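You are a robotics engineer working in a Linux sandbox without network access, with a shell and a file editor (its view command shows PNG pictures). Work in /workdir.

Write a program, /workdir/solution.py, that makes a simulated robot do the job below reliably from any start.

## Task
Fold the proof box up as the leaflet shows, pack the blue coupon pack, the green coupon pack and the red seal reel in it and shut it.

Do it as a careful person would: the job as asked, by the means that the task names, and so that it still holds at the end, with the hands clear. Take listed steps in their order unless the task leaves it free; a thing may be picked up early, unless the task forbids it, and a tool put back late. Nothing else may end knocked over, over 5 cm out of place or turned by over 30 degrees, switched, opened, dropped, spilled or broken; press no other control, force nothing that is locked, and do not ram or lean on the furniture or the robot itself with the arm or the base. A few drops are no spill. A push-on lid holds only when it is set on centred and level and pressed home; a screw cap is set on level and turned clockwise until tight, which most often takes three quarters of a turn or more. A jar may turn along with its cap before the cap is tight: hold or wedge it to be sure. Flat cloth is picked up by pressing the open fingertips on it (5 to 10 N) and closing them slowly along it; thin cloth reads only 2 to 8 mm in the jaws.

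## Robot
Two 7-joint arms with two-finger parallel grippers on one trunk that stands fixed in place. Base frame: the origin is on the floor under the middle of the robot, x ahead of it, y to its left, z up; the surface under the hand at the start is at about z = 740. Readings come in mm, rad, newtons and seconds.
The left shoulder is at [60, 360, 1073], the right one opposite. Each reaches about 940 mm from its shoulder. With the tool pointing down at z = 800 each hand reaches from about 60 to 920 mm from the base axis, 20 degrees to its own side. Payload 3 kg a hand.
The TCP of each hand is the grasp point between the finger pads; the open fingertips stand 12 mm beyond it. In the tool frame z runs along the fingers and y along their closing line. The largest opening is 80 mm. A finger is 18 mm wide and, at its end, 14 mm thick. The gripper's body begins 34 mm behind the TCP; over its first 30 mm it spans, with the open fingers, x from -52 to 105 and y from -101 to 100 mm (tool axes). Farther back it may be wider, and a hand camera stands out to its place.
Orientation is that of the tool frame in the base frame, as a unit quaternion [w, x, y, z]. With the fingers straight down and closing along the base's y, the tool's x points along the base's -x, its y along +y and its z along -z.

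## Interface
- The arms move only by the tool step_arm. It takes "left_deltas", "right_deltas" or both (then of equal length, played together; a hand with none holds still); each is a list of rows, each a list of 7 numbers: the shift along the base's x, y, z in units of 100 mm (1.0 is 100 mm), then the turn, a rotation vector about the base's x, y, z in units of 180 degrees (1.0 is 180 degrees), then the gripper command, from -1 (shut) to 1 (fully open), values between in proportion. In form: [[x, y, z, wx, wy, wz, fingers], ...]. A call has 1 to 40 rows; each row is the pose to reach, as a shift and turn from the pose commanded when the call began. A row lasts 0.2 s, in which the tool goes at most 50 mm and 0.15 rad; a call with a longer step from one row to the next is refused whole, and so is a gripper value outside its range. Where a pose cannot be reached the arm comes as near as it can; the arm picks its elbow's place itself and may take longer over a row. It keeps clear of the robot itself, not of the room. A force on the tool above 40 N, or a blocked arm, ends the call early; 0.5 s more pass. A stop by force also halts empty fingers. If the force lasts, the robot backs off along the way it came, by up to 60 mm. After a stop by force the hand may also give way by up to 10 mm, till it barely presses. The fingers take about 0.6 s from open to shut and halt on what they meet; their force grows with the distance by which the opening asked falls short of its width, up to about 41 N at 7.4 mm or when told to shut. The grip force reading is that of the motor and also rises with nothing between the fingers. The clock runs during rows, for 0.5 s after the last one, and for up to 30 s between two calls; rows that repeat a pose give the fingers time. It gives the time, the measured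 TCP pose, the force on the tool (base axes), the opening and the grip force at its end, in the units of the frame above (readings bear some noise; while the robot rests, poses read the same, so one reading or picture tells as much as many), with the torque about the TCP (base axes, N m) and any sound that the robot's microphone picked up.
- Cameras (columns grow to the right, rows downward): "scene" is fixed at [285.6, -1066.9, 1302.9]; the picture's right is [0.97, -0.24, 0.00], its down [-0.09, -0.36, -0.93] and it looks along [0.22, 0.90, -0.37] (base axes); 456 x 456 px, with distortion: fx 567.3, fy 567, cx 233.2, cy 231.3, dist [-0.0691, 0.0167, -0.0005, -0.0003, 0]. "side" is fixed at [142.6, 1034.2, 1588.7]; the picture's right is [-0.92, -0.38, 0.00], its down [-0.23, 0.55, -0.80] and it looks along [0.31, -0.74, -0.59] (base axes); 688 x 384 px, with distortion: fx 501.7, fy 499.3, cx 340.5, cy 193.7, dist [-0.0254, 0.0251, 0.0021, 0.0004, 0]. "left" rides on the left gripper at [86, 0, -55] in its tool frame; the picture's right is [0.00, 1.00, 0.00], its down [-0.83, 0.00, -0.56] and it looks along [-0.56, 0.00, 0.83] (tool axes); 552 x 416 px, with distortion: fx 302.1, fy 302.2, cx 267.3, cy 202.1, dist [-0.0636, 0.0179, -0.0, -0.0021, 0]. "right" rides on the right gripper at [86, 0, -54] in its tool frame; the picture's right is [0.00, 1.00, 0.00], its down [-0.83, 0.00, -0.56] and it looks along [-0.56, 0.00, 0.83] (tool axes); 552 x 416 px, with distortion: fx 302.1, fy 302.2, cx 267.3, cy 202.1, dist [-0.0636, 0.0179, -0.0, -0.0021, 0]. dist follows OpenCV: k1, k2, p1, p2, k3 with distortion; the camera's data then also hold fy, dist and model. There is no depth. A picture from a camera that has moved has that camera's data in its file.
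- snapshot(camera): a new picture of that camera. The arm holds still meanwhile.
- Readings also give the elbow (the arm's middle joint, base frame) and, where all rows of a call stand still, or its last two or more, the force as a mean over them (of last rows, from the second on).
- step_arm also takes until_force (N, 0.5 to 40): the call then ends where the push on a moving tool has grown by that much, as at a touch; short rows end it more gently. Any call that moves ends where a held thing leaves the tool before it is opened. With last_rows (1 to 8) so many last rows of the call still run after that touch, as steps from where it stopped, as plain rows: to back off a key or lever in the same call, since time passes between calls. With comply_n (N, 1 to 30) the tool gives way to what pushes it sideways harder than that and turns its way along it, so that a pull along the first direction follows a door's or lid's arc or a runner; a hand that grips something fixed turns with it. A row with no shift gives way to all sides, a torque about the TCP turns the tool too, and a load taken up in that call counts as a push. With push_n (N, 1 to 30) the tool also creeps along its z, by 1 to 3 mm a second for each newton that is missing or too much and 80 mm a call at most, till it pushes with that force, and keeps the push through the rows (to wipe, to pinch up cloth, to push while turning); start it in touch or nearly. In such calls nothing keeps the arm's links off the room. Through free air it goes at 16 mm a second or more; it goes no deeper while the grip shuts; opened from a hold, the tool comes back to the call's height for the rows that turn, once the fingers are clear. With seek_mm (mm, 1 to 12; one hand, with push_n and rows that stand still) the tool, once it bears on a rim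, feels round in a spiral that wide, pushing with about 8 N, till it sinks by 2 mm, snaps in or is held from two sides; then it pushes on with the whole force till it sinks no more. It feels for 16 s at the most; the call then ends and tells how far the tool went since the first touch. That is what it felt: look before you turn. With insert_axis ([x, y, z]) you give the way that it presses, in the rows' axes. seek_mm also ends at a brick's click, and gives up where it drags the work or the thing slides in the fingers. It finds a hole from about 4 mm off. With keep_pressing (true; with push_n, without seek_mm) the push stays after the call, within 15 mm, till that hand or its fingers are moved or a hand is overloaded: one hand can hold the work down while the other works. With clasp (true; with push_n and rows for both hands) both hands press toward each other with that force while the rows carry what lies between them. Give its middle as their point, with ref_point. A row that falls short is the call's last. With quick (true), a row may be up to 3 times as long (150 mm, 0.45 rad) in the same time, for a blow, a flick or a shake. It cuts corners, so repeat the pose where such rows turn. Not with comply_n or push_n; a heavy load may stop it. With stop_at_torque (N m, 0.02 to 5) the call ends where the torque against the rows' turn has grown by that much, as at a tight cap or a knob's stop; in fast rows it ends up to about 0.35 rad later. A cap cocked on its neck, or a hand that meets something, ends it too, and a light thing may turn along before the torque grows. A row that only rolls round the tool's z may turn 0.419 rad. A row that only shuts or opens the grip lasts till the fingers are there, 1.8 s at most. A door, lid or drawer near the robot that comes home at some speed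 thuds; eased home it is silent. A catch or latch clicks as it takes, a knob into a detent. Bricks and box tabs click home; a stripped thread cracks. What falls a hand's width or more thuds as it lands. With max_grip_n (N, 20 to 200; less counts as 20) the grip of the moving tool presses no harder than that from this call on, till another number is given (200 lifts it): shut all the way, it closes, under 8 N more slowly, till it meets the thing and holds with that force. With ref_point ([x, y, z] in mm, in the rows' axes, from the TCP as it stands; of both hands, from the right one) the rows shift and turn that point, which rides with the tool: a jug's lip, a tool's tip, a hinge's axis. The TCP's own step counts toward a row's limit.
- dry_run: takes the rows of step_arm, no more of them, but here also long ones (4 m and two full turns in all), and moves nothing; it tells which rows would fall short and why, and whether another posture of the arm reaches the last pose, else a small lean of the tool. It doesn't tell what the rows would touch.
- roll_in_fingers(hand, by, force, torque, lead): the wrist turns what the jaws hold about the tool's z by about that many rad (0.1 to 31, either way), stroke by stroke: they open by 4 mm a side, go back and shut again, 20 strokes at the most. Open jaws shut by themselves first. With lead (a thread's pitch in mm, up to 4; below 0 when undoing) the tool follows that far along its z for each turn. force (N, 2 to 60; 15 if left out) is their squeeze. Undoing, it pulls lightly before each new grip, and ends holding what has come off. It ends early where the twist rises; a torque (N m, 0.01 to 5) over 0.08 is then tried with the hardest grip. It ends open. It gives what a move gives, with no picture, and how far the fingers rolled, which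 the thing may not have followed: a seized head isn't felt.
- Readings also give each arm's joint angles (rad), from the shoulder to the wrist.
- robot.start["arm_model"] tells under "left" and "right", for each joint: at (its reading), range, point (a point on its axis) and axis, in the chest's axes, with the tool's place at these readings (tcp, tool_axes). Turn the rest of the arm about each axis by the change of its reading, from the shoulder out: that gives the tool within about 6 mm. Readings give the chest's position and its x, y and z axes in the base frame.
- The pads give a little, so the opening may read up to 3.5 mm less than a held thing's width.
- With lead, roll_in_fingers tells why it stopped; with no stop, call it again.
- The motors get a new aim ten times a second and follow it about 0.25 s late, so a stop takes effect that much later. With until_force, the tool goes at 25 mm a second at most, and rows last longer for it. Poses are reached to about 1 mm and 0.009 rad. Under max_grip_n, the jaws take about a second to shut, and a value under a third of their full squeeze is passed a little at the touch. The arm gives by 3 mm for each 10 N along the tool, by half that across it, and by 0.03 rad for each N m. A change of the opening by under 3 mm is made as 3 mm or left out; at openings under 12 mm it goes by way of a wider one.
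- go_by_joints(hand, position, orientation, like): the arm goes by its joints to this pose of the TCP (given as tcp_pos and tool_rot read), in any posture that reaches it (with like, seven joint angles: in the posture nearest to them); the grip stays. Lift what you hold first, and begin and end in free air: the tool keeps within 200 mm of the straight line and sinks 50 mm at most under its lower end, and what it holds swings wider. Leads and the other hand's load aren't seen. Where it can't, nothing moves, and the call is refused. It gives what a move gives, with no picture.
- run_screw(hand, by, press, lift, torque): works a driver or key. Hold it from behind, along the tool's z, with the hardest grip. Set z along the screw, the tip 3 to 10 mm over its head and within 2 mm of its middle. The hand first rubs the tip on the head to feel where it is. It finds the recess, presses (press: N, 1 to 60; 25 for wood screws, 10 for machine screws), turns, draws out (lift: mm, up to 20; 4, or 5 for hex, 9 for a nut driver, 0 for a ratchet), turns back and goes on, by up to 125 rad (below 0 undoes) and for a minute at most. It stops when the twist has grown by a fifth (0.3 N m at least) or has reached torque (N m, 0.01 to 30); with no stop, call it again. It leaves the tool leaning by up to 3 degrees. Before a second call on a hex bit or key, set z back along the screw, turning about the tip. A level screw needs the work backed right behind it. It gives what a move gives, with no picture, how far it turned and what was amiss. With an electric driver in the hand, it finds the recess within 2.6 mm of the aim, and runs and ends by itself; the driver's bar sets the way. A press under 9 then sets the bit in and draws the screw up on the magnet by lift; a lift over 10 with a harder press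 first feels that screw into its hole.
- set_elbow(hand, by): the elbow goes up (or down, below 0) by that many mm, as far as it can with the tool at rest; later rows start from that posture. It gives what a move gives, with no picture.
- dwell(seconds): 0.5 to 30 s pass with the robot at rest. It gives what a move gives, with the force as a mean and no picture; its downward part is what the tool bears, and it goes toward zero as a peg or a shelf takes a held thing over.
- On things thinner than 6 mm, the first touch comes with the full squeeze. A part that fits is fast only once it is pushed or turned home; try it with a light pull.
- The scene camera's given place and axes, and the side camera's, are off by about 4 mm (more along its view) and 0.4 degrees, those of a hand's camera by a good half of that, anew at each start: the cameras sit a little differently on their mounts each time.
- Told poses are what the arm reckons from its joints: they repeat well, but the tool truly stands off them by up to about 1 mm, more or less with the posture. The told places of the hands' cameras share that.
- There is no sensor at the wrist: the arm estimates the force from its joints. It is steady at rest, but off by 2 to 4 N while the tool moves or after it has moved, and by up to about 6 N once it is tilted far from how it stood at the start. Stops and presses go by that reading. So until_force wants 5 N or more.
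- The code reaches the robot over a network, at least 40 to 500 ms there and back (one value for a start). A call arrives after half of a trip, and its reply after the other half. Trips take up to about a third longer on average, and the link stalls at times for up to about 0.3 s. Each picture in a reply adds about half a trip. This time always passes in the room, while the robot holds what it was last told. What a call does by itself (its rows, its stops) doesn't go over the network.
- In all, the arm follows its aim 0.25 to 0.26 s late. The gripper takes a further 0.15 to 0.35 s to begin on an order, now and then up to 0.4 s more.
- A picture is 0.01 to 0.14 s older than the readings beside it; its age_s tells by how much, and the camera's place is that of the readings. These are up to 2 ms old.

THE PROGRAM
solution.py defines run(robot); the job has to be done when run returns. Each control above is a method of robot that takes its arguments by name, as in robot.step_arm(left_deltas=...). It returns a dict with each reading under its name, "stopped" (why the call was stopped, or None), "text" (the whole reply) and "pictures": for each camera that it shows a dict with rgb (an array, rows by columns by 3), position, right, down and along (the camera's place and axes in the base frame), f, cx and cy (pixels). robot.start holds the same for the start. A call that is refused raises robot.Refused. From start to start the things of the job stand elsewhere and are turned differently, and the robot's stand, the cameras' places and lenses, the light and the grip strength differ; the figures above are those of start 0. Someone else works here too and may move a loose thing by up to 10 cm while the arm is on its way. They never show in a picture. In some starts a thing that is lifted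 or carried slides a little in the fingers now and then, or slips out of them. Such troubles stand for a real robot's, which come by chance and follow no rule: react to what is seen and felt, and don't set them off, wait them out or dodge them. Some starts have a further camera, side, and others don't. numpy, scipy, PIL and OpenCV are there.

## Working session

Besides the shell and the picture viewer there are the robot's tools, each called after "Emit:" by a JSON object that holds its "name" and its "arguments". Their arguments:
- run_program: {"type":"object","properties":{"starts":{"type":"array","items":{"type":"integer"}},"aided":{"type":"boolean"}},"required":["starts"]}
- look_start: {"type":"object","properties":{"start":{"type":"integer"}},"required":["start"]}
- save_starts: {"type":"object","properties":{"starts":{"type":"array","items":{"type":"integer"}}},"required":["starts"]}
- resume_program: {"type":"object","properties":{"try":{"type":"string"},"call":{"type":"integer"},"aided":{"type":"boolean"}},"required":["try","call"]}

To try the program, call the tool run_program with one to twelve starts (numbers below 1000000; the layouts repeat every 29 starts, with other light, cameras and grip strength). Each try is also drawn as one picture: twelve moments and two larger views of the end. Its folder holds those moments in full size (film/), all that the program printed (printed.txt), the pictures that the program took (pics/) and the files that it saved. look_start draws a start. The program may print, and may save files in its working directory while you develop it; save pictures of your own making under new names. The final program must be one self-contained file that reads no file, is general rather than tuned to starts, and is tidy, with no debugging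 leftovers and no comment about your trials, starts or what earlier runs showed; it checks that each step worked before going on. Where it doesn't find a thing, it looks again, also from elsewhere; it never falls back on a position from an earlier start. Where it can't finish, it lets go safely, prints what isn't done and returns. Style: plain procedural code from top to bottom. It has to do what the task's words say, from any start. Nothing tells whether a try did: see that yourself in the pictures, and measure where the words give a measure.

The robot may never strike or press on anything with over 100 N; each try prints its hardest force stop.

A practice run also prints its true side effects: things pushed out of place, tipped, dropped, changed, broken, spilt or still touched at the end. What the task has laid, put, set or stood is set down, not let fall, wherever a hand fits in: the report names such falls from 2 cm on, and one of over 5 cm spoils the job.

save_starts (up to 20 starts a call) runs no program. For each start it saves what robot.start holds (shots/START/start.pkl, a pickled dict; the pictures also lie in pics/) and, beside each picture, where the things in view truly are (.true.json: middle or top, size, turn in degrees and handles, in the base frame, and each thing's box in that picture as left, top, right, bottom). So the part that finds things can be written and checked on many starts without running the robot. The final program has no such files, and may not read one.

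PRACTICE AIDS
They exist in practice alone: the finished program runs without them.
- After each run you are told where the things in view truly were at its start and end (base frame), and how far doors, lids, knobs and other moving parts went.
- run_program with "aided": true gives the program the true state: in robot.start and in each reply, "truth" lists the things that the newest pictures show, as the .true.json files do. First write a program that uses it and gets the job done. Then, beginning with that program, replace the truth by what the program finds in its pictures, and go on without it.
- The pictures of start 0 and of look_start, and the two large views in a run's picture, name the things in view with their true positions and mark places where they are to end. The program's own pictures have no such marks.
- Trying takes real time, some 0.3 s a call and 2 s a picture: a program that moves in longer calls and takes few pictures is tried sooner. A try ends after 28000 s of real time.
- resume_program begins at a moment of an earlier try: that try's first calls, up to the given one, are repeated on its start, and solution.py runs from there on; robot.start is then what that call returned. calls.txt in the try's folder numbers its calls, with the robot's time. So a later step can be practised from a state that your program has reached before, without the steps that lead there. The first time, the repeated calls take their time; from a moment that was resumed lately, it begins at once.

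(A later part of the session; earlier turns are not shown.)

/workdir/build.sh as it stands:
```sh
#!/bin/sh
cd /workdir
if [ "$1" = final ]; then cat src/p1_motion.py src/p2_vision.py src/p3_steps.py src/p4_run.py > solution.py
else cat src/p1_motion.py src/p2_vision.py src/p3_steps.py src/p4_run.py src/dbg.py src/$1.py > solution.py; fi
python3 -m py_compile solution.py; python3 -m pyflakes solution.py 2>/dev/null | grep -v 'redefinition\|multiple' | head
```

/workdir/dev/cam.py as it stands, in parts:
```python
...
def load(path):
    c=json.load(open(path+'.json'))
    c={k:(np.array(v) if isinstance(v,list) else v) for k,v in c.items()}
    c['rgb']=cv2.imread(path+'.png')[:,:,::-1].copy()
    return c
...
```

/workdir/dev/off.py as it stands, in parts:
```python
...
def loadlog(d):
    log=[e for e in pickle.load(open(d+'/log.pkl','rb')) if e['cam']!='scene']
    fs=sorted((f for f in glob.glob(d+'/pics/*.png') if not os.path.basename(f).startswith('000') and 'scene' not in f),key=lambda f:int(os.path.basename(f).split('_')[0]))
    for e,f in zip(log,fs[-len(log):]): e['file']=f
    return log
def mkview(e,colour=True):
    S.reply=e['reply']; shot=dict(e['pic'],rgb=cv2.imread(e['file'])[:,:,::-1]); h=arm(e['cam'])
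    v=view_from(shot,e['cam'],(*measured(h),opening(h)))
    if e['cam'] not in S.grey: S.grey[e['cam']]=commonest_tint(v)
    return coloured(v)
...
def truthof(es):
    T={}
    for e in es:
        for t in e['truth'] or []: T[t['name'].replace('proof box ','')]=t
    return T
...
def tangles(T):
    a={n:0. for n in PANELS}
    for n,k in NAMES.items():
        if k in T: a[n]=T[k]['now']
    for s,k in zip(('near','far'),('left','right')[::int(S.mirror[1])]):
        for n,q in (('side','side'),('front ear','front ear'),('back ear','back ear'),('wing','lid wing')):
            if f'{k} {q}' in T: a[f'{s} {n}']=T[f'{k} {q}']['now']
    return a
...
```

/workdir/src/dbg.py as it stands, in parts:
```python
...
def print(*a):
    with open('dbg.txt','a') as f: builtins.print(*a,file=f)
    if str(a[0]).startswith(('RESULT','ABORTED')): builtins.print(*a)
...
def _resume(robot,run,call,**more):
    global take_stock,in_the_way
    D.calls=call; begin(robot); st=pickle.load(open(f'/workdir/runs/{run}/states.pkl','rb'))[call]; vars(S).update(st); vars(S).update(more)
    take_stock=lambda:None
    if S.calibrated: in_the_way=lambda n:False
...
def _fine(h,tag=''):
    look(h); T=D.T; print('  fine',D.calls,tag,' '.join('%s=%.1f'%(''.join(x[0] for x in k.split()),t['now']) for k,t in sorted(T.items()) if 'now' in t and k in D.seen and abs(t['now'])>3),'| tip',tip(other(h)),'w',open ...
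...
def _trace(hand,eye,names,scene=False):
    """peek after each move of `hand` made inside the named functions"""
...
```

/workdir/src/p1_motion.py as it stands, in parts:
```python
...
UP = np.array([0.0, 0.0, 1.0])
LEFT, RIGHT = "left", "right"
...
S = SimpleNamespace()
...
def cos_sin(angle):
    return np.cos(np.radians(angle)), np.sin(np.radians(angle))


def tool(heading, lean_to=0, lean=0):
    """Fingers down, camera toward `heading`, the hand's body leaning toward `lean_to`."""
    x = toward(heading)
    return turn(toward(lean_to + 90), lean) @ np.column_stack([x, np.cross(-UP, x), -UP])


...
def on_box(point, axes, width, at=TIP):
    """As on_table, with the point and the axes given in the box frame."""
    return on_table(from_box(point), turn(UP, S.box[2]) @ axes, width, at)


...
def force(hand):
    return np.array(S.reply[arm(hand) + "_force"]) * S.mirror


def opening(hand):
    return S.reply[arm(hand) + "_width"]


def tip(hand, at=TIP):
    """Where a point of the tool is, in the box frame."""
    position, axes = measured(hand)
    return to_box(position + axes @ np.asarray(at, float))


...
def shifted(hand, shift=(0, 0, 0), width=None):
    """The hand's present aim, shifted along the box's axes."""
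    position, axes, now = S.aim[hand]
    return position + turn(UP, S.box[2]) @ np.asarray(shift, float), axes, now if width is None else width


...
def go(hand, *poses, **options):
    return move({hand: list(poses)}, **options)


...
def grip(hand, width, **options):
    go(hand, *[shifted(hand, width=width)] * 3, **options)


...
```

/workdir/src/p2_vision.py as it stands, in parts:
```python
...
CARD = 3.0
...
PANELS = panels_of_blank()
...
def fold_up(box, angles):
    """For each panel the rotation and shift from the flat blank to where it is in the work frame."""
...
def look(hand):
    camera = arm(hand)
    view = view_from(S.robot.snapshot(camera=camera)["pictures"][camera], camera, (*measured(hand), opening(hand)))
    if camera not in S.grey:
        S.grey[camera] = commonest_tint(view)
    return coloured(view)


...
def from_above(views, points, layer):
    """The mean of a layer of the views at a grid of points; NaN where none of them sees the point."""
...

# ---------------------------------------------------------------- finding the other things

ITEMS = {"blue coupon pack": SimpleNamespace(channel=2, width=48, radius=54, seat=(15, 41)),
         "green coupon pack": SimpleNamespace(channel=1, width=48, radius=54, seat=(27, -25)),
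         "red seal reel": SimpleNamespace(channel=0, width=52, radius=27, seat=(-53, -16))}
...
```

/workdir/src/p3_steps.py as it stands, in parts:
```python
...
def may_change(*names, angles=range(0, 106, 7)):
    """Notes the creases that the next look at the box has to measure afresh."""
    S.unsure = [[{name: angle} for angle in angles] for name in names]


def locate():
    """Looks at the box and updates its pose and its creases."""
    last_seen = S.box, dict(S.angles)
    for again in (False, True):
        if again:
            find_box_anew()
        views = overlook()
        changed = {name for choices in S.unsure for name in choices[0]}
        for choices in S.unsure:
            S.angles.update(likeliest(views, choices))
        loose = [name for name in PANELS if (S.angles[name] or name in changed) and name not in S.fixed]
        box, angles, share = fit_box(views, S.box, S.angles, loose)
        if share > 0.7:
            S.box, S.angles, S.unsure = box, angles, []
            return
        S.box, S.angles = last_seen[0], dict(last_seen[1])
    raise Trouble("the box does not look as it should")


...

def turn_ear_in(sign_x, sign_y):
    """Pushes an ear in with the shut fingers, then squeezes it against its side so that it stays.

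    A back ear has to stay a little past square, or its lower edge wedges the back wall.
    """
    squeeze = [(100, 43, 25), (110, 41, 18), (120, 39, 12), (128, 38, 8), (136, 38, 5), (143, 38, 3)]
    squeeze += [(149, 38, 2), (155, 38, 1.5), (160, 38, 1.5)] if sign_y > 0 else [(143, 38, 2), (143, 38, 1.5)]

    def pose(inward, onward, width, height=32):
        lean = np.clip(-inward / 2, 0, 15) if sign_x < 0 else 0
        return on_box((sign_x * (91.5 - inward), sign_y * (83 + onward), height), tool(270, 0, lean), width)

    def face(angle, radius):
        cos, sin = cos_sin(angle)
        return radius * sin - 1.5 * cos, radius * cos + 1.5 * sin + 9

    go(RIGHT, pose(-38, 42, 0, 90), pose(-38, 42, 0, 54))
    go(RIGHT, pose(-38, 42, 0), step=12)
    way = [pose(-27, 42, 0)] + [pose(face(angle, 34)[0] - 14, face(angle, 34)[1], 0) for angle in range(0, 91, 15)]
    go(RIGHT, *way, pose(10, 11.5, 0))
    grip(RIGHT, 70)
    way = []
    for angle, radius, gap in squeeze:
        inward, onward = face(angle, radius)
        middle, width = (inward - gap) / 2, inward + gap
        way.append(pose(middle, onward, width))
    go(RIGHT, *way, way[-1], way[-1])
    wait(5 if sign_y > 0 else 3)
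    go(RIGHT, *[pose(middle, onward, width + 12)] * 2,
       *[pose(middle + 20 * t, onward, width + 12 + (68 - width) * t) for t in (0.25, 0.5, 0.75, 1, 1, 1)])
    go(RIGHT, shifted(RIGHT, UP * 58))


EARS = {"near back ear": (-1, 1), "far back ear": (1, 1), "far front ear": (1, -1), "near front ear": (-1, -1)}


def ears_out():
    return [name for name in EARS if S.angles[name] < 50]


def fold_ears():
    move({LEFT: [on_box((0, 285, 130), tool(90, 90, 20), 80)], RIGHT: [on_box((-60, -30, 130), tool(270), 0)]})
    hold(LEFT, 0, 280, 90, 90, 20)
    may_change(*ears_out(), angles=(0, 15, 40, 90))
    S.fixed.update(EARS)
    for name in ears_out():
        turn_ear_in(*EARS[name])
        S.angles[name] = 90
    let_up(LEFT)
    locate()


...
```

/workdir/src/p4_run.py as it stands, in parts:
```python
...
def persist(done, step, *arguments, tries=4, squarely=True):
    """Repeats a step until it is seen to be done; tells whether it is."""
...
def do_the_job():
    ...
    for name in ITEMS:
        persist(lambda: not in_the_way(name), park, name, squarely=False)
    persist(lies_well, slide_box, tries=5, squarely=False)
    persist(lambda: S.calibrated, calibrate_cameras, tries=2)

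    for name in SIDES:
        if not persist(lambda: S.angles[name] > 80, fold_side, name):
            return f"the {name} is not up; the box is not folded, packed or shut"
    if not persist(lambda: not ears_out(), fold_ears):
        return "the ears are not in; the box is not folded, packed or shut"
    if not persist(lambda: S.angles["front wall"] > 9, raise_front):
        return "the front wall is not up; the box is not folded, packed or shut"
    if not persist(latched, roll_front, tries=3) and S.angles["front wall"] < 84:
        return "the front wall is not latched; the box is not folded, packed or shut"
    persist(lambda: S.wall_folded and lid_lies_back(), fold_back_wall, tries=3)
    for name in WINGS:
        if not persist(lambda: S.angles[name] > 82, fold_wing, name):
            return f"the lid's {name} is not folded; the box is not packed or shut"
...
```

```bash
cd /workdir; paste <(sed -n 126,167p runs/107_start38/calls.txt) <(awk '$1>=110 && $1<152' runs/107_start40/calls.txt) | awk '{printf "%s %s %s dt=%.1f | %s %s dt=%.1f\n",$1,$2,$4,$2-a,$5,$8,$6-b; a=$2;b=$6}' | head -30; grep -n "fold_ears\|fold_side" runs/107_start40/dbg.txt | cut -c1-100; ls runs/107_start38; cat > src/t3.py <<'E'
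def run(robot):
    _resume(robot,'107_start38',125)
    global wait
    _wait=wait
    def wait(s):
        _wait(s); print('  waited: opening',opening(RIGHT),'grip',S.reply['right_grip_force'],'tip',tip(RIGHT),force(RIGHT)); _fine(LEFT,'w'); look(RIGHT)
    _trace(RIGHT,LEFT,['turn_ear_in'])
    fold_ears()
E
./build.sh t3
```

```text
126 185.3 step_arm dt=185.3 | 110 snapshot dt=156.4
127 186.6 step_arm dt=1.3 | 111 step_arm dt=3.2
128 187.6 step_arm dt=1.0 | 112 step_arm dt=1.5
129 189.0 step_arm dt=1.4 | 113 step_arm dt=1.0
130 190.2 step_arm dt=1.2 | 114 step_arm dt=1.8
131 192.1 step_arm dt=1.9 | 115 step_arm dt=1.1
132 193.1 step_arm dt=1.0 | 116 step_arm dt=2.6
133 195.5 step_arm dt=2.4 | 117 step_arm dt=0.9
134 197.4 step_arm dt=1.9 | 118 step_arm dt=2.4
135 200.2 step_arm dt=2.8 | 119 step_arm dt=2.2
136 205.8 dwell dt=5.6 | 120 step_arm dt=2.7
137 208.3 step_arm dt=2.5 | 121 dwell dt=5.6
138 209.3 step_arm dt=1.0 | 122 step_arm dt=2.4
139 211.3 step_arm dt=2.0 | 123 step_arm dt=1.0
140 212.3 step_arm dt=1.0 | 124 step_arm dt=2.1
141 214.6 step_arm dt=2.3 | 125 step_arm dt=0.9
142 216.4 step_arm dt=1.8 | 126 step_arm dt=3.2
143 219.2 step_arm dt=2.8 | 127 step_arm dt=1.9
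144 224.7 dwell dt=5.5 | 128 step_arm dt=2.8
145 227.2 step_arm dt=2.5 | 129 dwell dt=5.6
146 228.2 step_arm dt=1.0 | 130 step_arm dt=2.5
147 229.9 step_arm dt=1.7 | 131 step_arm dt=1.0
148 231.7 step_arm dt=1.8 | 132 step_arm dt=1.9
149 234.0 step_arm dt=2.3 | 133 step_arm dt=1.0
150 236.2 step_arm dt=2.2 | 134 step_arm dt=2.5
151 239.7 step_arm dt=3.5 | 135 step_arm dt=2.0
152 243.3 dwell dt=3.6 | 136 step_arm dt=3.7
153 245.9 step_arm dt=2.6 | 137 dwell dt=3.6
154 246.8 step_arm dt=0.9 | 138 step_arm dt=2.6
155 248.7 step_arm dt=1.9 | 139 step_arm dt=1.1
7:#81 fold_side/fold_lengthwise: [ 558.2 -112.8    0.4] err [0.5 0.7 0.2] | ns=86 | TRUE lbe=-11 lfe
8:#110 fold_side/fold_lengthwise: [ 558.3 -113.4    0.3] err [0.9 0.5 0.2] | ns=86 fs=87 | TRUE rbe=
9:#152 fold_ears: [ 558.8 -113.3    0.5] err [0.4 1.1 0.2] | ns=87 fs=87 | TRUE lbe=94 lfe=83 rbe=93
calls.txt
dbg.txt
film
film.png
log.pkl
pics
printed.txt
solution.py
states.pkl
```

Emit:
{"name": "resume_program", "arguments": {"try": "runs/107_start38", "call": 125, "aided": true}}

```text
start 38: the program ran to its end; ended at 279 s after 78 calls; force stops 0; side effects: none; picture: runs/108_start38/film.png
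truly, at the start (base frame, mm): proof box middle [449.0, -12.0, 741.0], turned -20.0 degrees; blue coupon pack middle [780.0, 338.0, 750.0], turned -168.0 degrees; proof box inside top [449.0, -10.0, 743.0], turned -20.0 degrees; green coupon pack middle [512.0, 357.0, 750.0], turned -8.0 degrees; red seal reel middle [530.0, -259.0, 751.0], turned -112.0 degrees; proof box lid flap middle [558.0, 286.0, 741.0], turned to 0.0 degrees (shut 90.0, open 0.0); proof box left lid wing middle [425.0, 230.0, 741.0], turned to 0.0 degrees (shut 90.0, open 0.0); proof box lid middle [523.0, 191.0, 741.0], turned to 0.0 degrees (shut 90.0, open 0.0); proof box right front ear middle [519.0, -157.0, 741.0], turned to -0.0 degrees (shut 90.0, open 0.0); proof box right side middle [558.0, -52.0, 741.0], turned to 0.0 degrees (shut 90.0, open 0.0); proof box left back ear middle [378.0, 131.0, 741.0], turned to 0.0 degrees (shut 90.0, open 0.0); proof box front wall middle [411.0, -116.0, 741.0], turned to -0.0 degrees (shut 90.0, open 0.0); proof box wall top middle [401.0, -142.0, 741.0], turned to -0.0 degrees (shut 90.0, open 0.0); leaflet middle [800.0, 2.0, 873.0], turned -80.0 degrees; proof box right lid wing middle [624.0, 158.0, 741.0], turned to 0.0 degrees (shut 90.0, open 0.0); proof box back wall middle [487.0, 92.0, 741.0], turned to -0.0 degrees (shut 90.0, open 0.0)
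truly, at the end (base frame, mm): proof box middle [485.0, -118.0, 742.0], turned -1.0 degrees; blue coupon pack middle [780.0, 338.0, 750.0], turned -168.0 degrees; proof box inside top [485.0, -117.0, 743.0], turned -1.0 degrees; green coupon pack middle [531.0, 401.0, 750.0], turned -8.0 degrees; red seal reel middle [528.0, -397.0, 751.0], turned -112.0 degrees; proof box right front ear middle [548.0, -207.0, 767.0], turned to 81.3 degrees (shut 90.0, open 0.0); proof box left front ear middle [419.0, -204.0, 768.0], turned to 83.7 degrees (shut 90.0, open 0.0); proof box right side middle [578.0, -120.0, 766.0], turned to 86.4 degrees (shut 90.0, open 0.0); proof box lid middle [489.0, 98.0, 741.0], turned to 0.0 degrees (shut 90.0, open 0.0); proof box left side middle [392.0, -117.0, 766.0], turned to 85.8 degrees (shut 90.0, open 0.0); proof box front wall middle [483.0, -229.0, 742.0], turned to 0.4 degrees (shut 90.0, open 0.0); proof box right back ear middle [561.0, -18.0, 767.0], turned to 46.0 degrees (shut 90.0, open 0.0); proof box wall top middle [483.0, -256.0, 742.0], turned to 0.3 degrees (shut 90.0, open 0.0); proof box right lid wing middle [595.0, 99.0, 742.0], turned to 0.1 degrees (shut 90.0, open 0.0); proof box lid flap middle [491.0, 199.0, 742.0], turned to 0.2 degrees (shut 90.0, open 0.0); proof box left back ear middle [420.0, -36.0, 767.0], turned to 94.3 degrees (shut 90.0, open 0.0)
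truly, parts that move: proof box lid flap turns from 90 (shut) to 0 (open) degrees: 0 at the start, 0 to 0.2 on the way, 0.2 at the end; proof box left lid wing turns from 90 (shut) to 0 (open) degrees: 0 at the start, 0 to 0.2 on the way, 0.2 at the end; proof box lid turns from 90 (shut) to 0 (open) degrees: 0 at the start, -0.1 to 0.9 on the way, 0 at the end; proof box right front ear turns from 90 (shut) to 0 (open) degrees: -0 at the start, -25.5 to 141.2 on the way, 81.3 at the end; proof box right side turns from 90 (shut) to 0 (open) degrees: 0 at the start, 0 to 145.3 on the way, 86.4 at the end; proof box left back ear turns from 90 (shut) to 0 (open) degrees: 0 at the start, -22.3 to 160.4 on the way, 94.3 at the end; proof box front wall turns from 90 (shut) to 0 (open) degrees: -0 at the start, -0 to 0.5 on the way, 0.4 at the end; proof box wall top turns from 90 (shut) to 0 (open) degrees: -0 at the start, -0 to 0.4 on the way, 0.3 at the end
```

```bash
cd /workdir; cut -c1-220 runs/108_start38/dbg.txt | head -24; ls runs/108_start38/pics | tr '\n' ' '
```

```text
  fine 132 L981  lbe=-9.4 lfe=-9.3 ls=85.3 rbe=-11.1 rs=86.1 | tip [-130.   124.1   53.8] w 0.0 22.2 [-0.5 -0.4  0.7] clicks 0
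  fine 134 L982  lbe=-9.4 lfe=-9.3 ls=85.3 rbe=-11.1 rs=86.1 | tip [-129.5  124.    31.6] w 0.0 21.6 [-0.9 -0.3  0.1] clicks 0
  fine 136 L984  lbe=91.2 lfe=-9.3 ls=80.8 rbe=-11.1 rs=86.1 | tip [-80.4  94.2  31.9] w 0.0 21.8 [0.9 2.  0.5] clicks 0
  fine 138 L985  lbe=91.0 lfe=-9.3 ls=72.1 rbe=-11.1 rs=86.1 | tip [-81.2  93.4  31.3] w 70.5 0.4 [0.4 1.  0.1] clicks 0
  fine 140 L991  lbe=160.4 lfe=-9.3 ls=90.1 rbe=-11.1 rs=86.1 | tip [-84.9  55.7  31.6] w 16.2 1.2 [-0.5 -0.2  0.7] clicks 0
  waited: opening 16.2 grip 0.2 tip [-84.7  55.9  31.6] [-0.5  0.1  0.7]
  fine 142 w lbe=160.3 lfe=-9.3 ls=90.1 rbe=-11.1 rs=86.1 | tip [-84.7  55.9  31.6] w 16.2 0.2 [-0.5  0.1  0.7] clicks 0
  fine 145 L993  lbe=94.4 lfe=-9.3 ls=85.7 rbe=-11.1 rs=86.1 | tip [-65.   56.   31.6] w 79.9 0.1 [-0.8  0.3  0.1] clicks 0
  fine 147 L995  lbe=94.4 lfe=-9.3 ls=85.7 rbe=-11.1 rs=86.1 | tip [-65.2  55.8  89.3] w 79.9 0.0 [0.1 0.3 0.3] clicks 0
  fine 149 L981  lbe=94.4 ls=85.7 rbe=-11.1 rfe=-11.2 rs=86.1 | tip [129.9 124.   54. ] w 0.0 23.8 [-0.7  0.5 -0.1] clicks 0
  fine 151 L982  lbe=94.4 ls=85.7 rbe=-11.1 rfe=-11.2 rs=86.1 | tip [129.9 124.3  31.8] w 0.0 23.0 [ 0.2 -0.5  0.9] clicks 0
  fine 153 L984  lbe=94.4 ls=85.6 rbe=91.0 rfe=-11.2 rs=79.9 | tip [81.1 94.6 31.9] w 0.0 23.5 [-1.3  1.8  1.5] clicks 0
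  fine 155 L985  lbe=94.3 ls=85.6 rbe=46.1 rfe=-8.2 rs=69.4 | tip [81.6 93.6 31.4] w 70.2 0.0 [ 0.1  0.6 -0.4] clicks 0
  fine 157 L991  lbe=94.3 ls=85.6 rbe=46.0 rfe=-8.2 rs=90.4 | tip [85.3 55.9 32.1] w 16.2 0.3 [-1.3  0.9 -0.5] clicks 0
  waited: opening 16.2 grip 0.2 tip [85.4 55.9 32.1] [-1.3  1.  -0.5]
  fine 159 w lbe=94.3 ls=85.6 rbe=46.0 rfe=-8.2 rs=90.3 | tip [85.4 55.9 32.1] w 16.2 0.2 [-1.3  1.  -0.5] clicks 0
  fine 162 L993  lbe=94.3 ls=85.6 rbe=46.0 rfe=-8.2 rs=86.3 | tip [65.3 56.3 31.1] w 79.9 0.0 [-0.1 -0.2  0. ] clicks 0
  fine 164 L995  lbe=94.3 ls=85.6 rbe=46.0 rfe=-8.2 rs=86.3 | tip [65.9 55.7 89.1] w 79.9 0.0 [-1.4 -1.1  0.8] clicks 0
  fine 166 L981  rbe=46.0 rfe=-8.2 rs=86.3 | tip [ 130.6 -126.1   53.1] w 0.0 24.2 [-0.9 -0.8  1.9] clicks 0
  fine 168 L982  rbe=46.0 rfe=-8.2 rs=86.3 | tip [ 130.4 -125.7   31.2] w 0.0 24.4 [ 0.1 -0.2  1. ] clicks 0
  fine 170 L984  lfe=-9.3 rfe=85.6 rs=82.6 | tip [ 81.8 -94.8  33. ] w 0.0 24.0 [-2.5 -1.1  4.6] clicks 0
  fine 172 L985  lfe=-9.3 rfe=87.7 rs=86.4 | tip [ 81.4 -94.9  32.5] w 69.7 0.4 [-0.2 -1.2 -0.4] clicks 0
  fine 174 L991  rbe=46.0 rfe=141.2 rs=90.6 | tip [ 81.  -63.1  31.5] w 25.9 0.4 [-0.4 -1.2 -0.4] clicks 0
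  waited: opening 25.9 grip 0.8 tip [ 81.  -63.1  31.4] [-0.7 -1.3 -0.3]
151_right.json 151_right.png 159_left.json 159_left.png 161_left.json 161_left.png 164_left.json 164_left.png 166_left.json 166_left.png 168_left.json 168_left.png 171_left.json 171_left.png 172_right.json 172_right.png 174_left.json 174_left.png 176_left.json 176_left.png 178_left.json 178_left.png 180_left.json 180_left.png 182_left.json 182_left.png 185_left.json 185_left.png 187_left.json 187_left.png 189_left.json 189_left.png 190_right.json 190_right.png 192_left.json 192_left.png 195_left.json 195_left.png 197_left.json 197_left.png 199_left.json 199_left.png 201_left.json 201_left.png 203_left.json 203_left.png 205_left.json 205_left.png 208_left.json 208_left.png 209_right.json 209_right.png 211_left.json 211_left.png 213_left.json 213_left.png 215_left.json 215_left.png 217_left.json 217_left.png 219_left.json 219_left.png 221_left.json 221_left.png 224_left.json 224_left.png 226_left.json 226_left.png 227_right.json 227_right.png 229_left.json 229_left.png 231_left.json 231_left.png 235_left.json 235_left.png 236_right.json 236_right.png 
```

```bash
cd /workdir; cat > dev/t_earvis.py <<'E'
exec(open('/workdir/dev/off.py').read())
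ANG=np.arange(-25,126,3)
def ear_scores(views,name,sig=1.6):
    (_, (x, y), away, outline)=PANELS[name]
    sx,sy=np.sign(x),np.sign(y)
    edge=np.array([(sx*137.5,sy*r,CARD/2) for r in np.arange(95,121,1.5)])
    pts=[]
    for a in ANG:
        R,t=fold_up(S.box,{**S.angles,name:a})[name]; pts.append(edge@R.T+t)
    pts=np.array(pts)
    def dark(v):
        g=v.log[...,1]
        return cv2.GaussianBlur(abs(g-cv2.GaussianBlur(g,(0,0),2)),(0,0),1.5)
    return np.nan_to_num(from_above(views,pts,dark)).mean(1)
ims=[]
for d in sorted(glob.glob('/workdir/runs/10[5-7]_start*')):
    log=loadlog(d); st=pickle.load(open(d+'/states.pkl','rb'))
    for who in ('fold_ears',):
        es=[e for e in log if who in e['who']][:2]
        if not es: continue
        vars(S).update(st[es[1]['call']]); views=[mkview(e) for e in es]; T=tangles(truthof(es)); o=[]
        for name in EARS:
            s=ear_scores(views,name); i=s.argmax(); rest=np.where(abs(ANG-ANG[i])>14,s,0)
            o.append(f'{ANG[i]:4d}/{T[name]:3.0f} {s[i]:.2f}/{rest.max():.2f}')
        print(d[-11:],' | '.join(o))
        if d.endswith('107_start38') or d.endswith('107_start40'): ims+= [cv2.resize(np.uint8(np.clip(v.rgb[::-1,::-1,::-1]*125/np.median(v.rgb),0,255)),None,fx=1.1,fy=1.1) for v in views]
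cv2.imwrite('dev/a.png',np.vstack([np.hstack(ims[:2]),np.hstack(ims[2:])]))
E
python3 dev/t_earvis.py
```

```text
/105_start0   89/ 88 0.15/0.04 |   89/ 89 0.16/0.06 |   83/ 83 0.14/0.09 |   83/ 84 0.15/0.04
/105_start1   89/  0 0.08/0.03 |   89/ 88 0.11/0.04 |   77/ 84 0.09/0.06 |   77/ 84 0.09/0.04
105_start19   89/  0 0.11/0.04 |   89/ 88 0.13/0.04 |   80/ 83 0.08/0.06 |   80/ 82 0.10/0.05
/105_start2   89/ 89 0.09/0.03 |   92/ 88 0.09/0.05 |   83/ 84 0.08/0.06 |   83/ 84 0.10/0.02
105_start20   89/  0 0.13/0.05 |   89/ 88 0.15/0.05 |   80/ 83 0.13/0.08 |   80/ 82 0.11/0.04
105_start26   89/ 87 0.11/0.03 |   89/ 87 0.13/0.04 |   77/ 84 0.10/0.06 |   77/ 84 0.11/0.04
105_start27   86/ 89 0.10/0.04 |   86/ 87 0.10/0.05 |   86/ 84 0.15/0.08 |   86/ 82 0.15/0.04
/105_start4   89/  0 0.11/0.04 |   89/ 88 0.12/0.04 |   83/ 84 0.08/0.05 |   83/ 83 0.09/0.03
/105_start5   89/ 89 0.11/0.04 |   92/ 90 0.12/0.05 |   86/ 83 0.12/0.07 |   83/ 82 0.13/0.03
/105_start6   89/  0 0.10/0.03 |   89/ 88 0.12/0.05 |   80/ 82 0.09/0.06 |   80/ 83 0.11/0.03
/105_start8   89/  0 0.12/0.04 |   92/ 89 0.15/0.04 |   80/ 83 0.15/0.10 |   80/ 84 0.16/0.04
/105_start9   89/ 89 0.15/0.05 |   86/ 85 0.17/0.05 |   86/ 84 0.17/0.13 |   83/ 82 0.17/0.05
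106_start32   89/  0 0.07/0.03 |   92/ 88 0.10/0.04 |   77/ 83 0.08/0.06 |   77/ 84 0.08/0.04
106_start39   92/ 89 0.11/0.03 |   89/ 88 0.11/0.03 |   83/ 83 0.13/0.07 |   83/ 84 0.13/0.05
106_start40   89/  0 0.16/0.04 |   89/ 87 0.18/0.05 |   80/ 82 0.15/0.09 |   80/ 81 0.17/0.05
106_start41   89/  0 0.12/0.04 |   89/ 88 0.13/0.06 |   83/ 84 0.13/0.10 |   83/ 83 0.15/0.05
106_start43   89/  0 0.13/0.04 |   89/ 88 0.13/0.05 |   80/ 82 0.12/0.06 |   80/ 82 0.13/0.03
106_start44   89/ 88 0.10/0.03 |   92/ 88 0.11/0.03 |   80/ 83 0.11/0.06 |   80/ 84 0.11/0.04
106_start50   89/ 87 0.11/0.04 |   89/ 88 0.12/0.04 |   77/ 81 0.11/0.06 |   80/ 82 0.13/0.03
106_start51   89/  0 0.11/0.03 |   89/ 88 0.11/0.07 |   83/ 83 0.11/0.06 |   83/ 83 0.13/0.06
106_start52   92/  0 0.08/0.04 |   92/ 89 0.11/0.05 |   77/ 82 0.10/0.08 |   77/ 82 0.11/0.03
106_start53   92/  0 0.12/0.04 |   92/ 88 0.13/0.04 |   80/ 83 0.09/0.06 |   80/ 83 0.11/0.04
106_start57   89/  0 0.12/0.04 |   44/ 46 0.11/0.03 |   80/ 82 0.12/0.07 |   77/ 80 0.15/0.04
107_start38   47/ 46 0.15/0.04 |   44/ 46 0.13/0.04 |   80/ 82 0.12/0.08 |   80/ 82 0.14/0.05
107_start40   95/ 94 0.16/0.05 |   95/ 93 0.18/0.05 |   83/ 83 0.15/0.08 |   83/ 83 0.17/0.05
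107_start46   98/ 95 0.13/0.03 |   92/ 91 0.14/0.05 |   80/ 83 0.11/0.07 |   80/ 82 0.13/0.04
107_start55   95/ 95 0.11/0.04 |   95/ 93 0.13/0.05 |   83/ 84 0.12/0.08 |   83/ 84 0.12/0.03
```

View /workdir/dev/a.png

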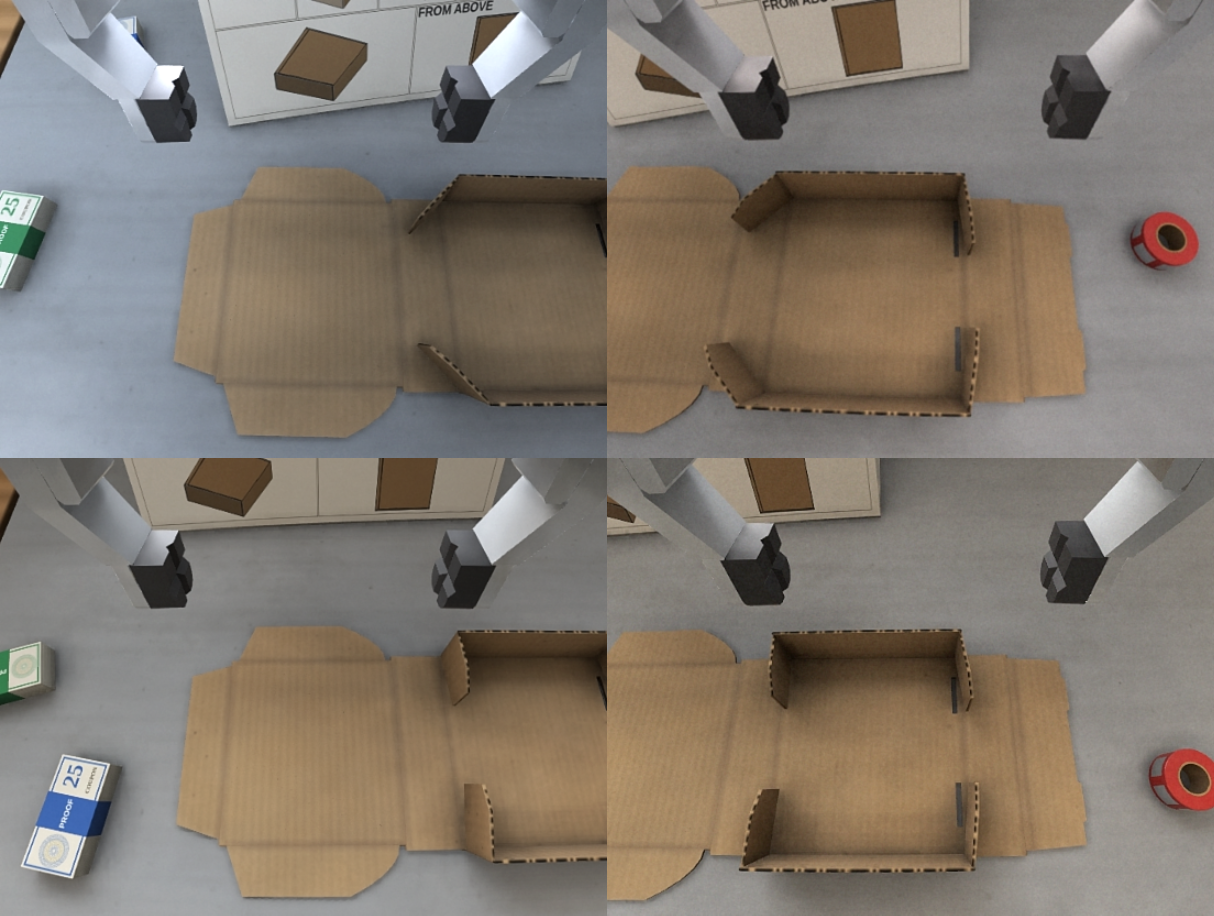

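```bash
cd /workdir; python3 - <<'E'
p='src/p2_vision.py'; s=open(p).read()
s=s.replace('''

# ---------------------------------------------------------------- finding the other things
''','''

def roughness(view):
    light = view.log[..., 1]
    return cv2.GaussianBlur(abs(light - cv2.GaussianBlur(light, (0, 0), 2)), (0, 0), 1.5)


def ear_seen(views, name):
    """An ear's angle. It stands in front of other card, so it is told by the flutes along its top edge."""
    x, y = np.sign(PANELS[name][1])
    top = np.array([(137.5 * x, along * y, CARD / 2) for along in np.arange(95, 121, 1.5)])
    angles = np.arange(-25, 126, 2)
    placed = [fold_up(S.box, {**S.angles, name: angle})[name] for angle in angles]
    seen = from_above(views, np.array([top @ rotation.T + shift for rotation, shift in placed]), roughness)
    return float(angles[np.nan_to_num(seen).mean(1).argmax()])


# ---------------------------------------------------------------- finding the other things
''')
open(p,'w').write(s)
p='src/p3_steps.py'; s=open(p).read()
s=s.replace('''            S.box, S.angles, S.unsure = box, angles, []
            return
''','''            S.box, S.angles, S.unsure = box, angles, []
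            S.angles.update({name: ear_seen(views, name) for name in changed & EARS.keys()})
            return
''')
a=s.index('def turn_ear_in'); b=s.index('def fold_ears')
s=s[:a]+'''def turn_ear_in(sign_x, sign_y):
    """Pushes an ear in with the shut fingers, then squeezes it against its side so that it stays."""
    squeeze = [(100, 22), (110, 17), (120, 12), (128, 8), (136, 5), (143, 3)]
    squeeze += [(149, 2), (155, 1.5), (161, 1.5)] if sign_y > 0 else [(143, 2), (143, 1.5)]

    def pose(inward, onward, width, height=32):
        lean = np.clip(-inward / 2, 0, 15) if sign_x < 0 else 0
        return on_box((sign_x * (91.5 - inward), sign_y * (83 + onward), height), tool(270, 0, lean), width)

    def face(angle, radius):
        cos, sin = cos_sin(angle)
        return radius * sin - 1.5 * cos, radius * cos + 1.5 * sin + 9

    go(RIGHT, pose(-38, 42, 0, 90), pose(-38, 42, 0, 54))
    go(RIGHT, pose(-38, 42, 0), step=12)
    way = [pose(-27, 42, 0)] + [pose(face(angle, 34)[0] - 14, face(angle, 34)[1], 0) for angle in range(0, 76, 15)]
    go(RIGHT, *way, pose(14, 15, 0), pose(7, 15, 0))
    grip(RIGHT, 62)
    way = []
    for angle, gap in squeeze:
        inward, onward = face(angle, 38)
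        middle, width = (inward - gap) / 2, inward + gap
        way.append(pose(middle, onward, width))
    go(RIGHT, *way, way[-1], way[-1])
    wait(5 if sign_y > 0 else 3)
    go(RIGHT, *[pose(middle, onward, width + 12)] * 2,
       *[pose(middle + 20 * t, onward, width + 12 + (68 - width) * t) for t in (0.25, 0.5, 0.75, 1, 1, 1)])
    go(RIGHT, shifted(RIGHT, UP * 58))


EARS = {"near back ear": (-1, 1), "far back ear": (1, 1), "far front ear": (1, -1), "near front ear": (-1, -1)}


def ears_out():
    """A back ear has to stay square at least, or its lower edge wedges the back wall."""
    return [name for name in EARS if S.angles[name] < (90 if "back" in name else 70)]


'''+s[b:]
s=s.replace('''    may_change(*ears_out(), angles=(0, 15, 40, 90))
    S.fixed.update(EARS)
    for name in ears_out():
''','''    may_change(*ears_out(), angles=(0, 15, 45, 90))
    S.fixed.update(EARS)
    for name in ears_out():
''')
open(p,'w').write(s)
p='src/p4_run.py'; s=open(p).read()
s=s.replace('''    if not persist(lambda: not ears_out(), fold_ears):
''','''    if not persist(lambda: not ears_out(), fold_ears) and min(S.angles[name] for name in EARS) < 70:
''')
open(p,'w').write(s)
E
cat > src/t3.py <<'E'
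def run(robot):
    _resume(robot,'107_start38',125)
    _trace(RIGHT,LEFT,['turn_ear_in'])
    fold_ears(); print({n:S.angles[n] for n in EARS})
E
./build.sh t3
```

```text
(no output)
```

Emit:
{"name": "resume_program", "arguments": {"try": "runs/107_start38", "call": 125, "aided": true}}

```text
start 38: the program ran to its end; ended at 273 s after 70 calls; force stops 0; side effects: none; picture: runs/109_start38/film.png
truly, at the start (base frame, mm): proof box middle [449.0, -12.0, 741.0], turned -20.0 degrees; blue coupon pack middle [780.0, 338.0, 750.0], turned -168.0 degrees; proof box inside top [449.0, -10.0, 743.0], turned -20.0 degrees; green coupon pack middle [512.0, 357.0, 750.0], turned -8.0 degrees; red seal reel middle [530.0, -259.0, 751.0], turned -112.0 degrees; proof box lid flap middle [558.0, 286.0, 741.0], turned to 0.0 degrees (shut 90.0, open 0.0); proof box left lid wing middle [425.0, 230.0, 741.0], turned to 0.0 degrees (shut 90.0, open 0.0); proof box lid middle [523.0, 191.0, 741.0], turned to 0.0 degrees (shut 90.0, open 0.0); proof box right front ear middle [519.0, -157.0, 741.0], turned to -0.0 degrees (shut 90.0, open 0.0); proof box right side middle [558.0, -52.0, 741.0], turned to 0.0 degrees (shut 90.0, open 0.0); proof box left back ear middle [378.0, 131.0, 741.0], turned to 0.0 degrees (shut 90.0, open 0.0); proof box front wall middle [411.0, -116.0, 741.0], turned to -0.0 degrees (shut 90.0, open 0.0); proof box wall top middle [401.0, -142.0, 741.0], turned to -0.0 degrees (shut 90.0, open 0.0); leaflet middle [800.0, 2.0, 873.0], turned -80.0 degrees; proof box right lid wing middle [624.0, 158.0, 741.0], turned to 0.0 degrees (shut 90.0, open 0.0); proof box back wall middle [487.0, 92.0, 741.0], turned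 to -0.0 degrees (shut 90.0, open 0.0)
truly, at the end (base frame, mm): proof box middle [484.0, -118.0, 742.0], turned -1.0 degrees; blue coupon pack middle [780.0, 338.0, 750.0], turned -168.0 degrees; proof box inside top [484.0, -116.0, 743.0], turned -1.0 degrees; green coupon pack middle [531.0, 401.0, 750.0], turned -8.0 degrees; red seal reel middle [528.0, -397.0, 751.0], turned -112.0 degrees; proof box right front ear middle [547.0, -207.0, 767.0], turned to 81.0 degrees (shut 90.0, open 0.0); proof box left front ear middle [418.0, -204.0, 768.0], turned to 82.5 degrees (shut 90.0, open 0.0); proof box right side middle [577.0, -120.0, 766.0], turned to 86.4 degrees (shut 90.0, open 0.0); proof box lid middle [488.0, 98.0, 741.0], turned to 0.0 degrees (shut 90.0, open 0.0); proof box left side middle [391.0, -116.0, 766.0], turned to 85.9 degrees (shut 90.0, open 0.0); proof box front wall middle [482.0, -229.0, 742.0], turned to 0.1 degrees (shut 90.0, open 0.0); proof box right back ear middle [552.0, -39.0, 767.0], turned to 95.5 degrees (shut 90.0, open 0.0); proof box wall top middle [482.0, -256.0, 742.0], turned to 0.3 degrees (shut 90.0, open 0.0); proof box right lid wing middle [594.0, 99.0, 742.0], turned to 0.1 degrees (shut 90.0, open 0.0); proof box lid flap middle [490.0, 199.0, 742.0], turned to 0.2 degrees (shut 90.0, open 0.0); proof box back wall middle [486.0, -7.0, 742.0], turned to -0.0 degrees (shut 90.0, open 0.0)
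truly, parts that move: proof box lid flap turns from 90 (shut) to 0 (open) degrees: 0 at the start, 0 to 0.2 on the way, 0.2 at the end; proof box left lid wing turns from 90 (shut) to 0 (open) degrees: 0 at the start, 0 to 0.1 on the way, 0.1 at the end; proof box lid turns from 90 (shut) to 0 (open) degrees: 0 at the start, 0 to 0.1 on the way, 0 at the end; proof box right front ear turns from 90 (shut) to 0 (open) degrees: -0 at the start, -11.2 to 140.4 on the way, 81 at the end; proof box right side turns from 90 (shut) to 0 (open) degrees: 0 at the start, 0 to 90 on the way, 86.4 at the end; proof box left back ear turns from 90 (shut) to 0 (open) degrees: 0 at the start, -9.4 to 161.5 on the way, 95 at the end; proof box front wall turns from 90 (shut) to 0 (open) degrees: -0 at the start, -0 to 0.1 on the way, 0.1 at the end; proof box wall top turns from 90 (shut) to 0 (open) degrees: -0 at the start, -0 to 0.3 on the way, 0.3 at the end
```

```bash
cd /workdir; grep -v "L98[0-9] .*w 0.0.*5[0-9]\.[0-9]\]" runs/109_start38/dbg.txt | cut -c1-190
```

```text
  fine 132 L994  lbe=-9.4 lfe=-9.3 ls=85.3 rbe=-11.1 rs=86.1 | tip [-130.2  124.    54.1] w 0.0 22.4 [-0.5 -0.4  0.7] clicks 0
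  fine 134 L995  lbe=-9.4 lfe=-9.3 ls=85.3 rbe=-11.1 rs=86.1 | tip [-129.5  124.    31.5] w 0.0 22.5 [-1.2 -0.3  0. ] clicks 0
  fine 136 L997  lbe=83.7 lfe=-9.3 ls=81.6 rbe=-11.1 rs=86.1 | tip [-82.4  97.6  33.2] w 0.0 22.1 [2.2 1.4 4.1] clicks 0
  fine 138 L998  lbe=86.0 lfe=-9.3 ls=85.5 rbe=-11.1 rs=86.1 | tip [-82.4  98.   32.9] w 61.6 0.5 [0.5 0.5 0.1] clicks 0
  fine 140 L1004  lbe=161.5 lfe=-9.3 ls=90.8 rbe=-11.1 rs=86.1 | tip [-84.5  55.6  31.7] w 15.7 1.3 [-0.3  1.4  1.3] clicks 0
  fine 143 L1006  lbe=95.1 lfe=-9.3 ls=85.7 rbe=-11.1 rs=86.1 | tip [-65.1  55.6  31.5] w 79.9 0.0 [-0.7 -0.8  0.2] clicks 0
  fine 145 L1008  lbe=95.1 lfe=-9.3 ls=85.7 rbe=-11.1 rs=86.1 | tip [-65.8  55.9  89.8] w 79.9 0.0 [ 0.4 -0.5 -1.1] clicks 0
  fine 147 L994  lbe=95.1 ls=85.7 rbe=-11.1 rfe=-11.2 rs=86.1 | tip [130.3 124.   53.9] w 0.0 23.5 [-0.1  0.2  0.1] clicks 0
  fine 149 L995  lbe=95.1 ls=85.7 rbe=-11.1 rfe=-11.2 rs=86.1 | tip [130.1 124.2  31.5] w 0.0 24.3 [ 0.1 -0.3  0.6] clicks 0
  fine 151 L997  lbe=95.1 ls=85.7 rbe=83.7 rfe=-11.2 rs=80.2 | tip [85.  97.5 33.5] w 0.0 24.2 [-2.9  1.   4.2] clicks 0
  fine 153 L998  lbe=95.1 ls=85.6 rbe=86.2 rfe=-11.2 rs=86.4 | tip [84.9 97.8 33.1] w 61.6 0.0 [-0.2 -0.9  0. ] clicks 0
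  fine 155 L1004  lbe=95.1 ls=85.6 rbe=162.2 rfe=-11.2 rs=89.2 | tip [85.8 55.4 31.3] w 15.4 0.6 [-1.4  1.1 -0.1] clicks 0
  fine 158 L1006  lbe=95.1 ls=85.6 rbe=95.6 rfe=-11.2 rs=84.6 | tip [66.1 55.5 31.8] w 79.9 0.2 [ 0.7 -0.6  0.9] clicks 0
  fine 160 L1008  lbe=95.1 ls=85.6 rbe=95.6 rfe=-11.2 rs=84.6 | tip [65.9 55.2 89.2] w 79.9 0.1 [ 0.4 -0.4  0.1] clicks 0
  fine 162 L994  rbe=95.6 rfe=-11.2 rs=84.6 | tip [ 130.1 -126.3   54.2] w 0.0 23.8 [-0.1 -1.   1.4] clicks 0
  fine 164 L995  rbe=95.5 rfe=-11.2 rs=84.6 | tip [ 129.9 -125.9   31.6] w 0.0 24.0 [ 0.2 -0.1  1.1] clicks 0
  fine 166 L997  rbe=95.5 rfe=74.6 rs=83.8 | tip [ 84.3 -99.4  31.8] w 0.0 24.2 [-1.2 -1.4  1.5] clicks 0
  fine 168 L998  rbe=95.5 rfe=82.2 rs=89.5 | tip [ 84.7 -99.3  31.4] w 62.1 0.1 [-1.2 -0.9  0. ] clicks 0
  fine 170 L1004  rbe=95.5 rfe=140.4 rs=90.0 | tip [ 80.3 -64.   31.7] w 25.9 0.7 [ 0.2 -1.1  0.7] clicks 0
  fine 173 L1006  rbe=95.5 rfe=81.1 rs=86.4 | tip [ 60.5 -63.7  31.3] w 79.9 0.0 [ 0.5 -0.9 -0.8] clicks 0
  fine 175 L1008  rbe=95.5 rfe=81.1 rs=86.4 | tip [ 60.3 -63.9  89.1] w 79.9 0.1 [ 0.   0.1 -1.1] clicks 0
  fine 177 L994  lfe=-9.3 ls=85.6 rfe=81.1 | tip [-129.6 -126.1   53.3] w 0.0 22.0 [ 0.1 -0.6  0.9] clicks 0
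  fine 179 L995  lfe=-9.3 ls=85.6 rfe=81.1 | tip [-129.6 -125.7   31.2] w 0.0 21.7 [0.  0.4 0.6] clicks 0
  fine 181 L997  lfe=77.7 ls=80.9 rfe=81.1 | tip [-82.8 -99.1  33.6] w 0.0 21.4 [ 3.9 -2.6  5.4] clicks 0
  fine 183 L998  lfe=83.1 ls=88.0 rfe=81.0 | tip [-82.4 -99.2  33.7] w 62.4 0.2 [-0.1 -1.2 -0.3] clicks 0
  fine 185 L1004  lbe=95.0 lfe=142.7 ls=89.8 rfe=81.0 | tip [-80.5 -63.2  31.9] w 24.6 0.6 [ 0.2 -0.6 -0.1] clicks 0
  fine 188 L1006  lbe=95.0 lfe=82.5 ls=85.9 rfe=81.0 | tip [-59.7 -63.6  31.7] w 79.9 0.0 [-1.  -0.3  0.1] clicks 0
  fine 190 L1008  lbe=95.0 lfe=82.5 ls=85.9 rfe=81.0 | tip [-60.6 -63.6  89.1] w 79.9 0.1 [-0.2  0.5 -0.2] clicks 0
#195 fold_ears: [ 484.6 -118.8   -1.2] err [ 0.2 -0.8 -0.1] | ns=87 fs=88 | TRUE lfe=82 ls=86 rbe=96 rfe=81 rs=86
{'near back ear': 95.0, 'far back ear': 97.0, 'far front ear': 79.0, 'near front ear': 81.0}
```

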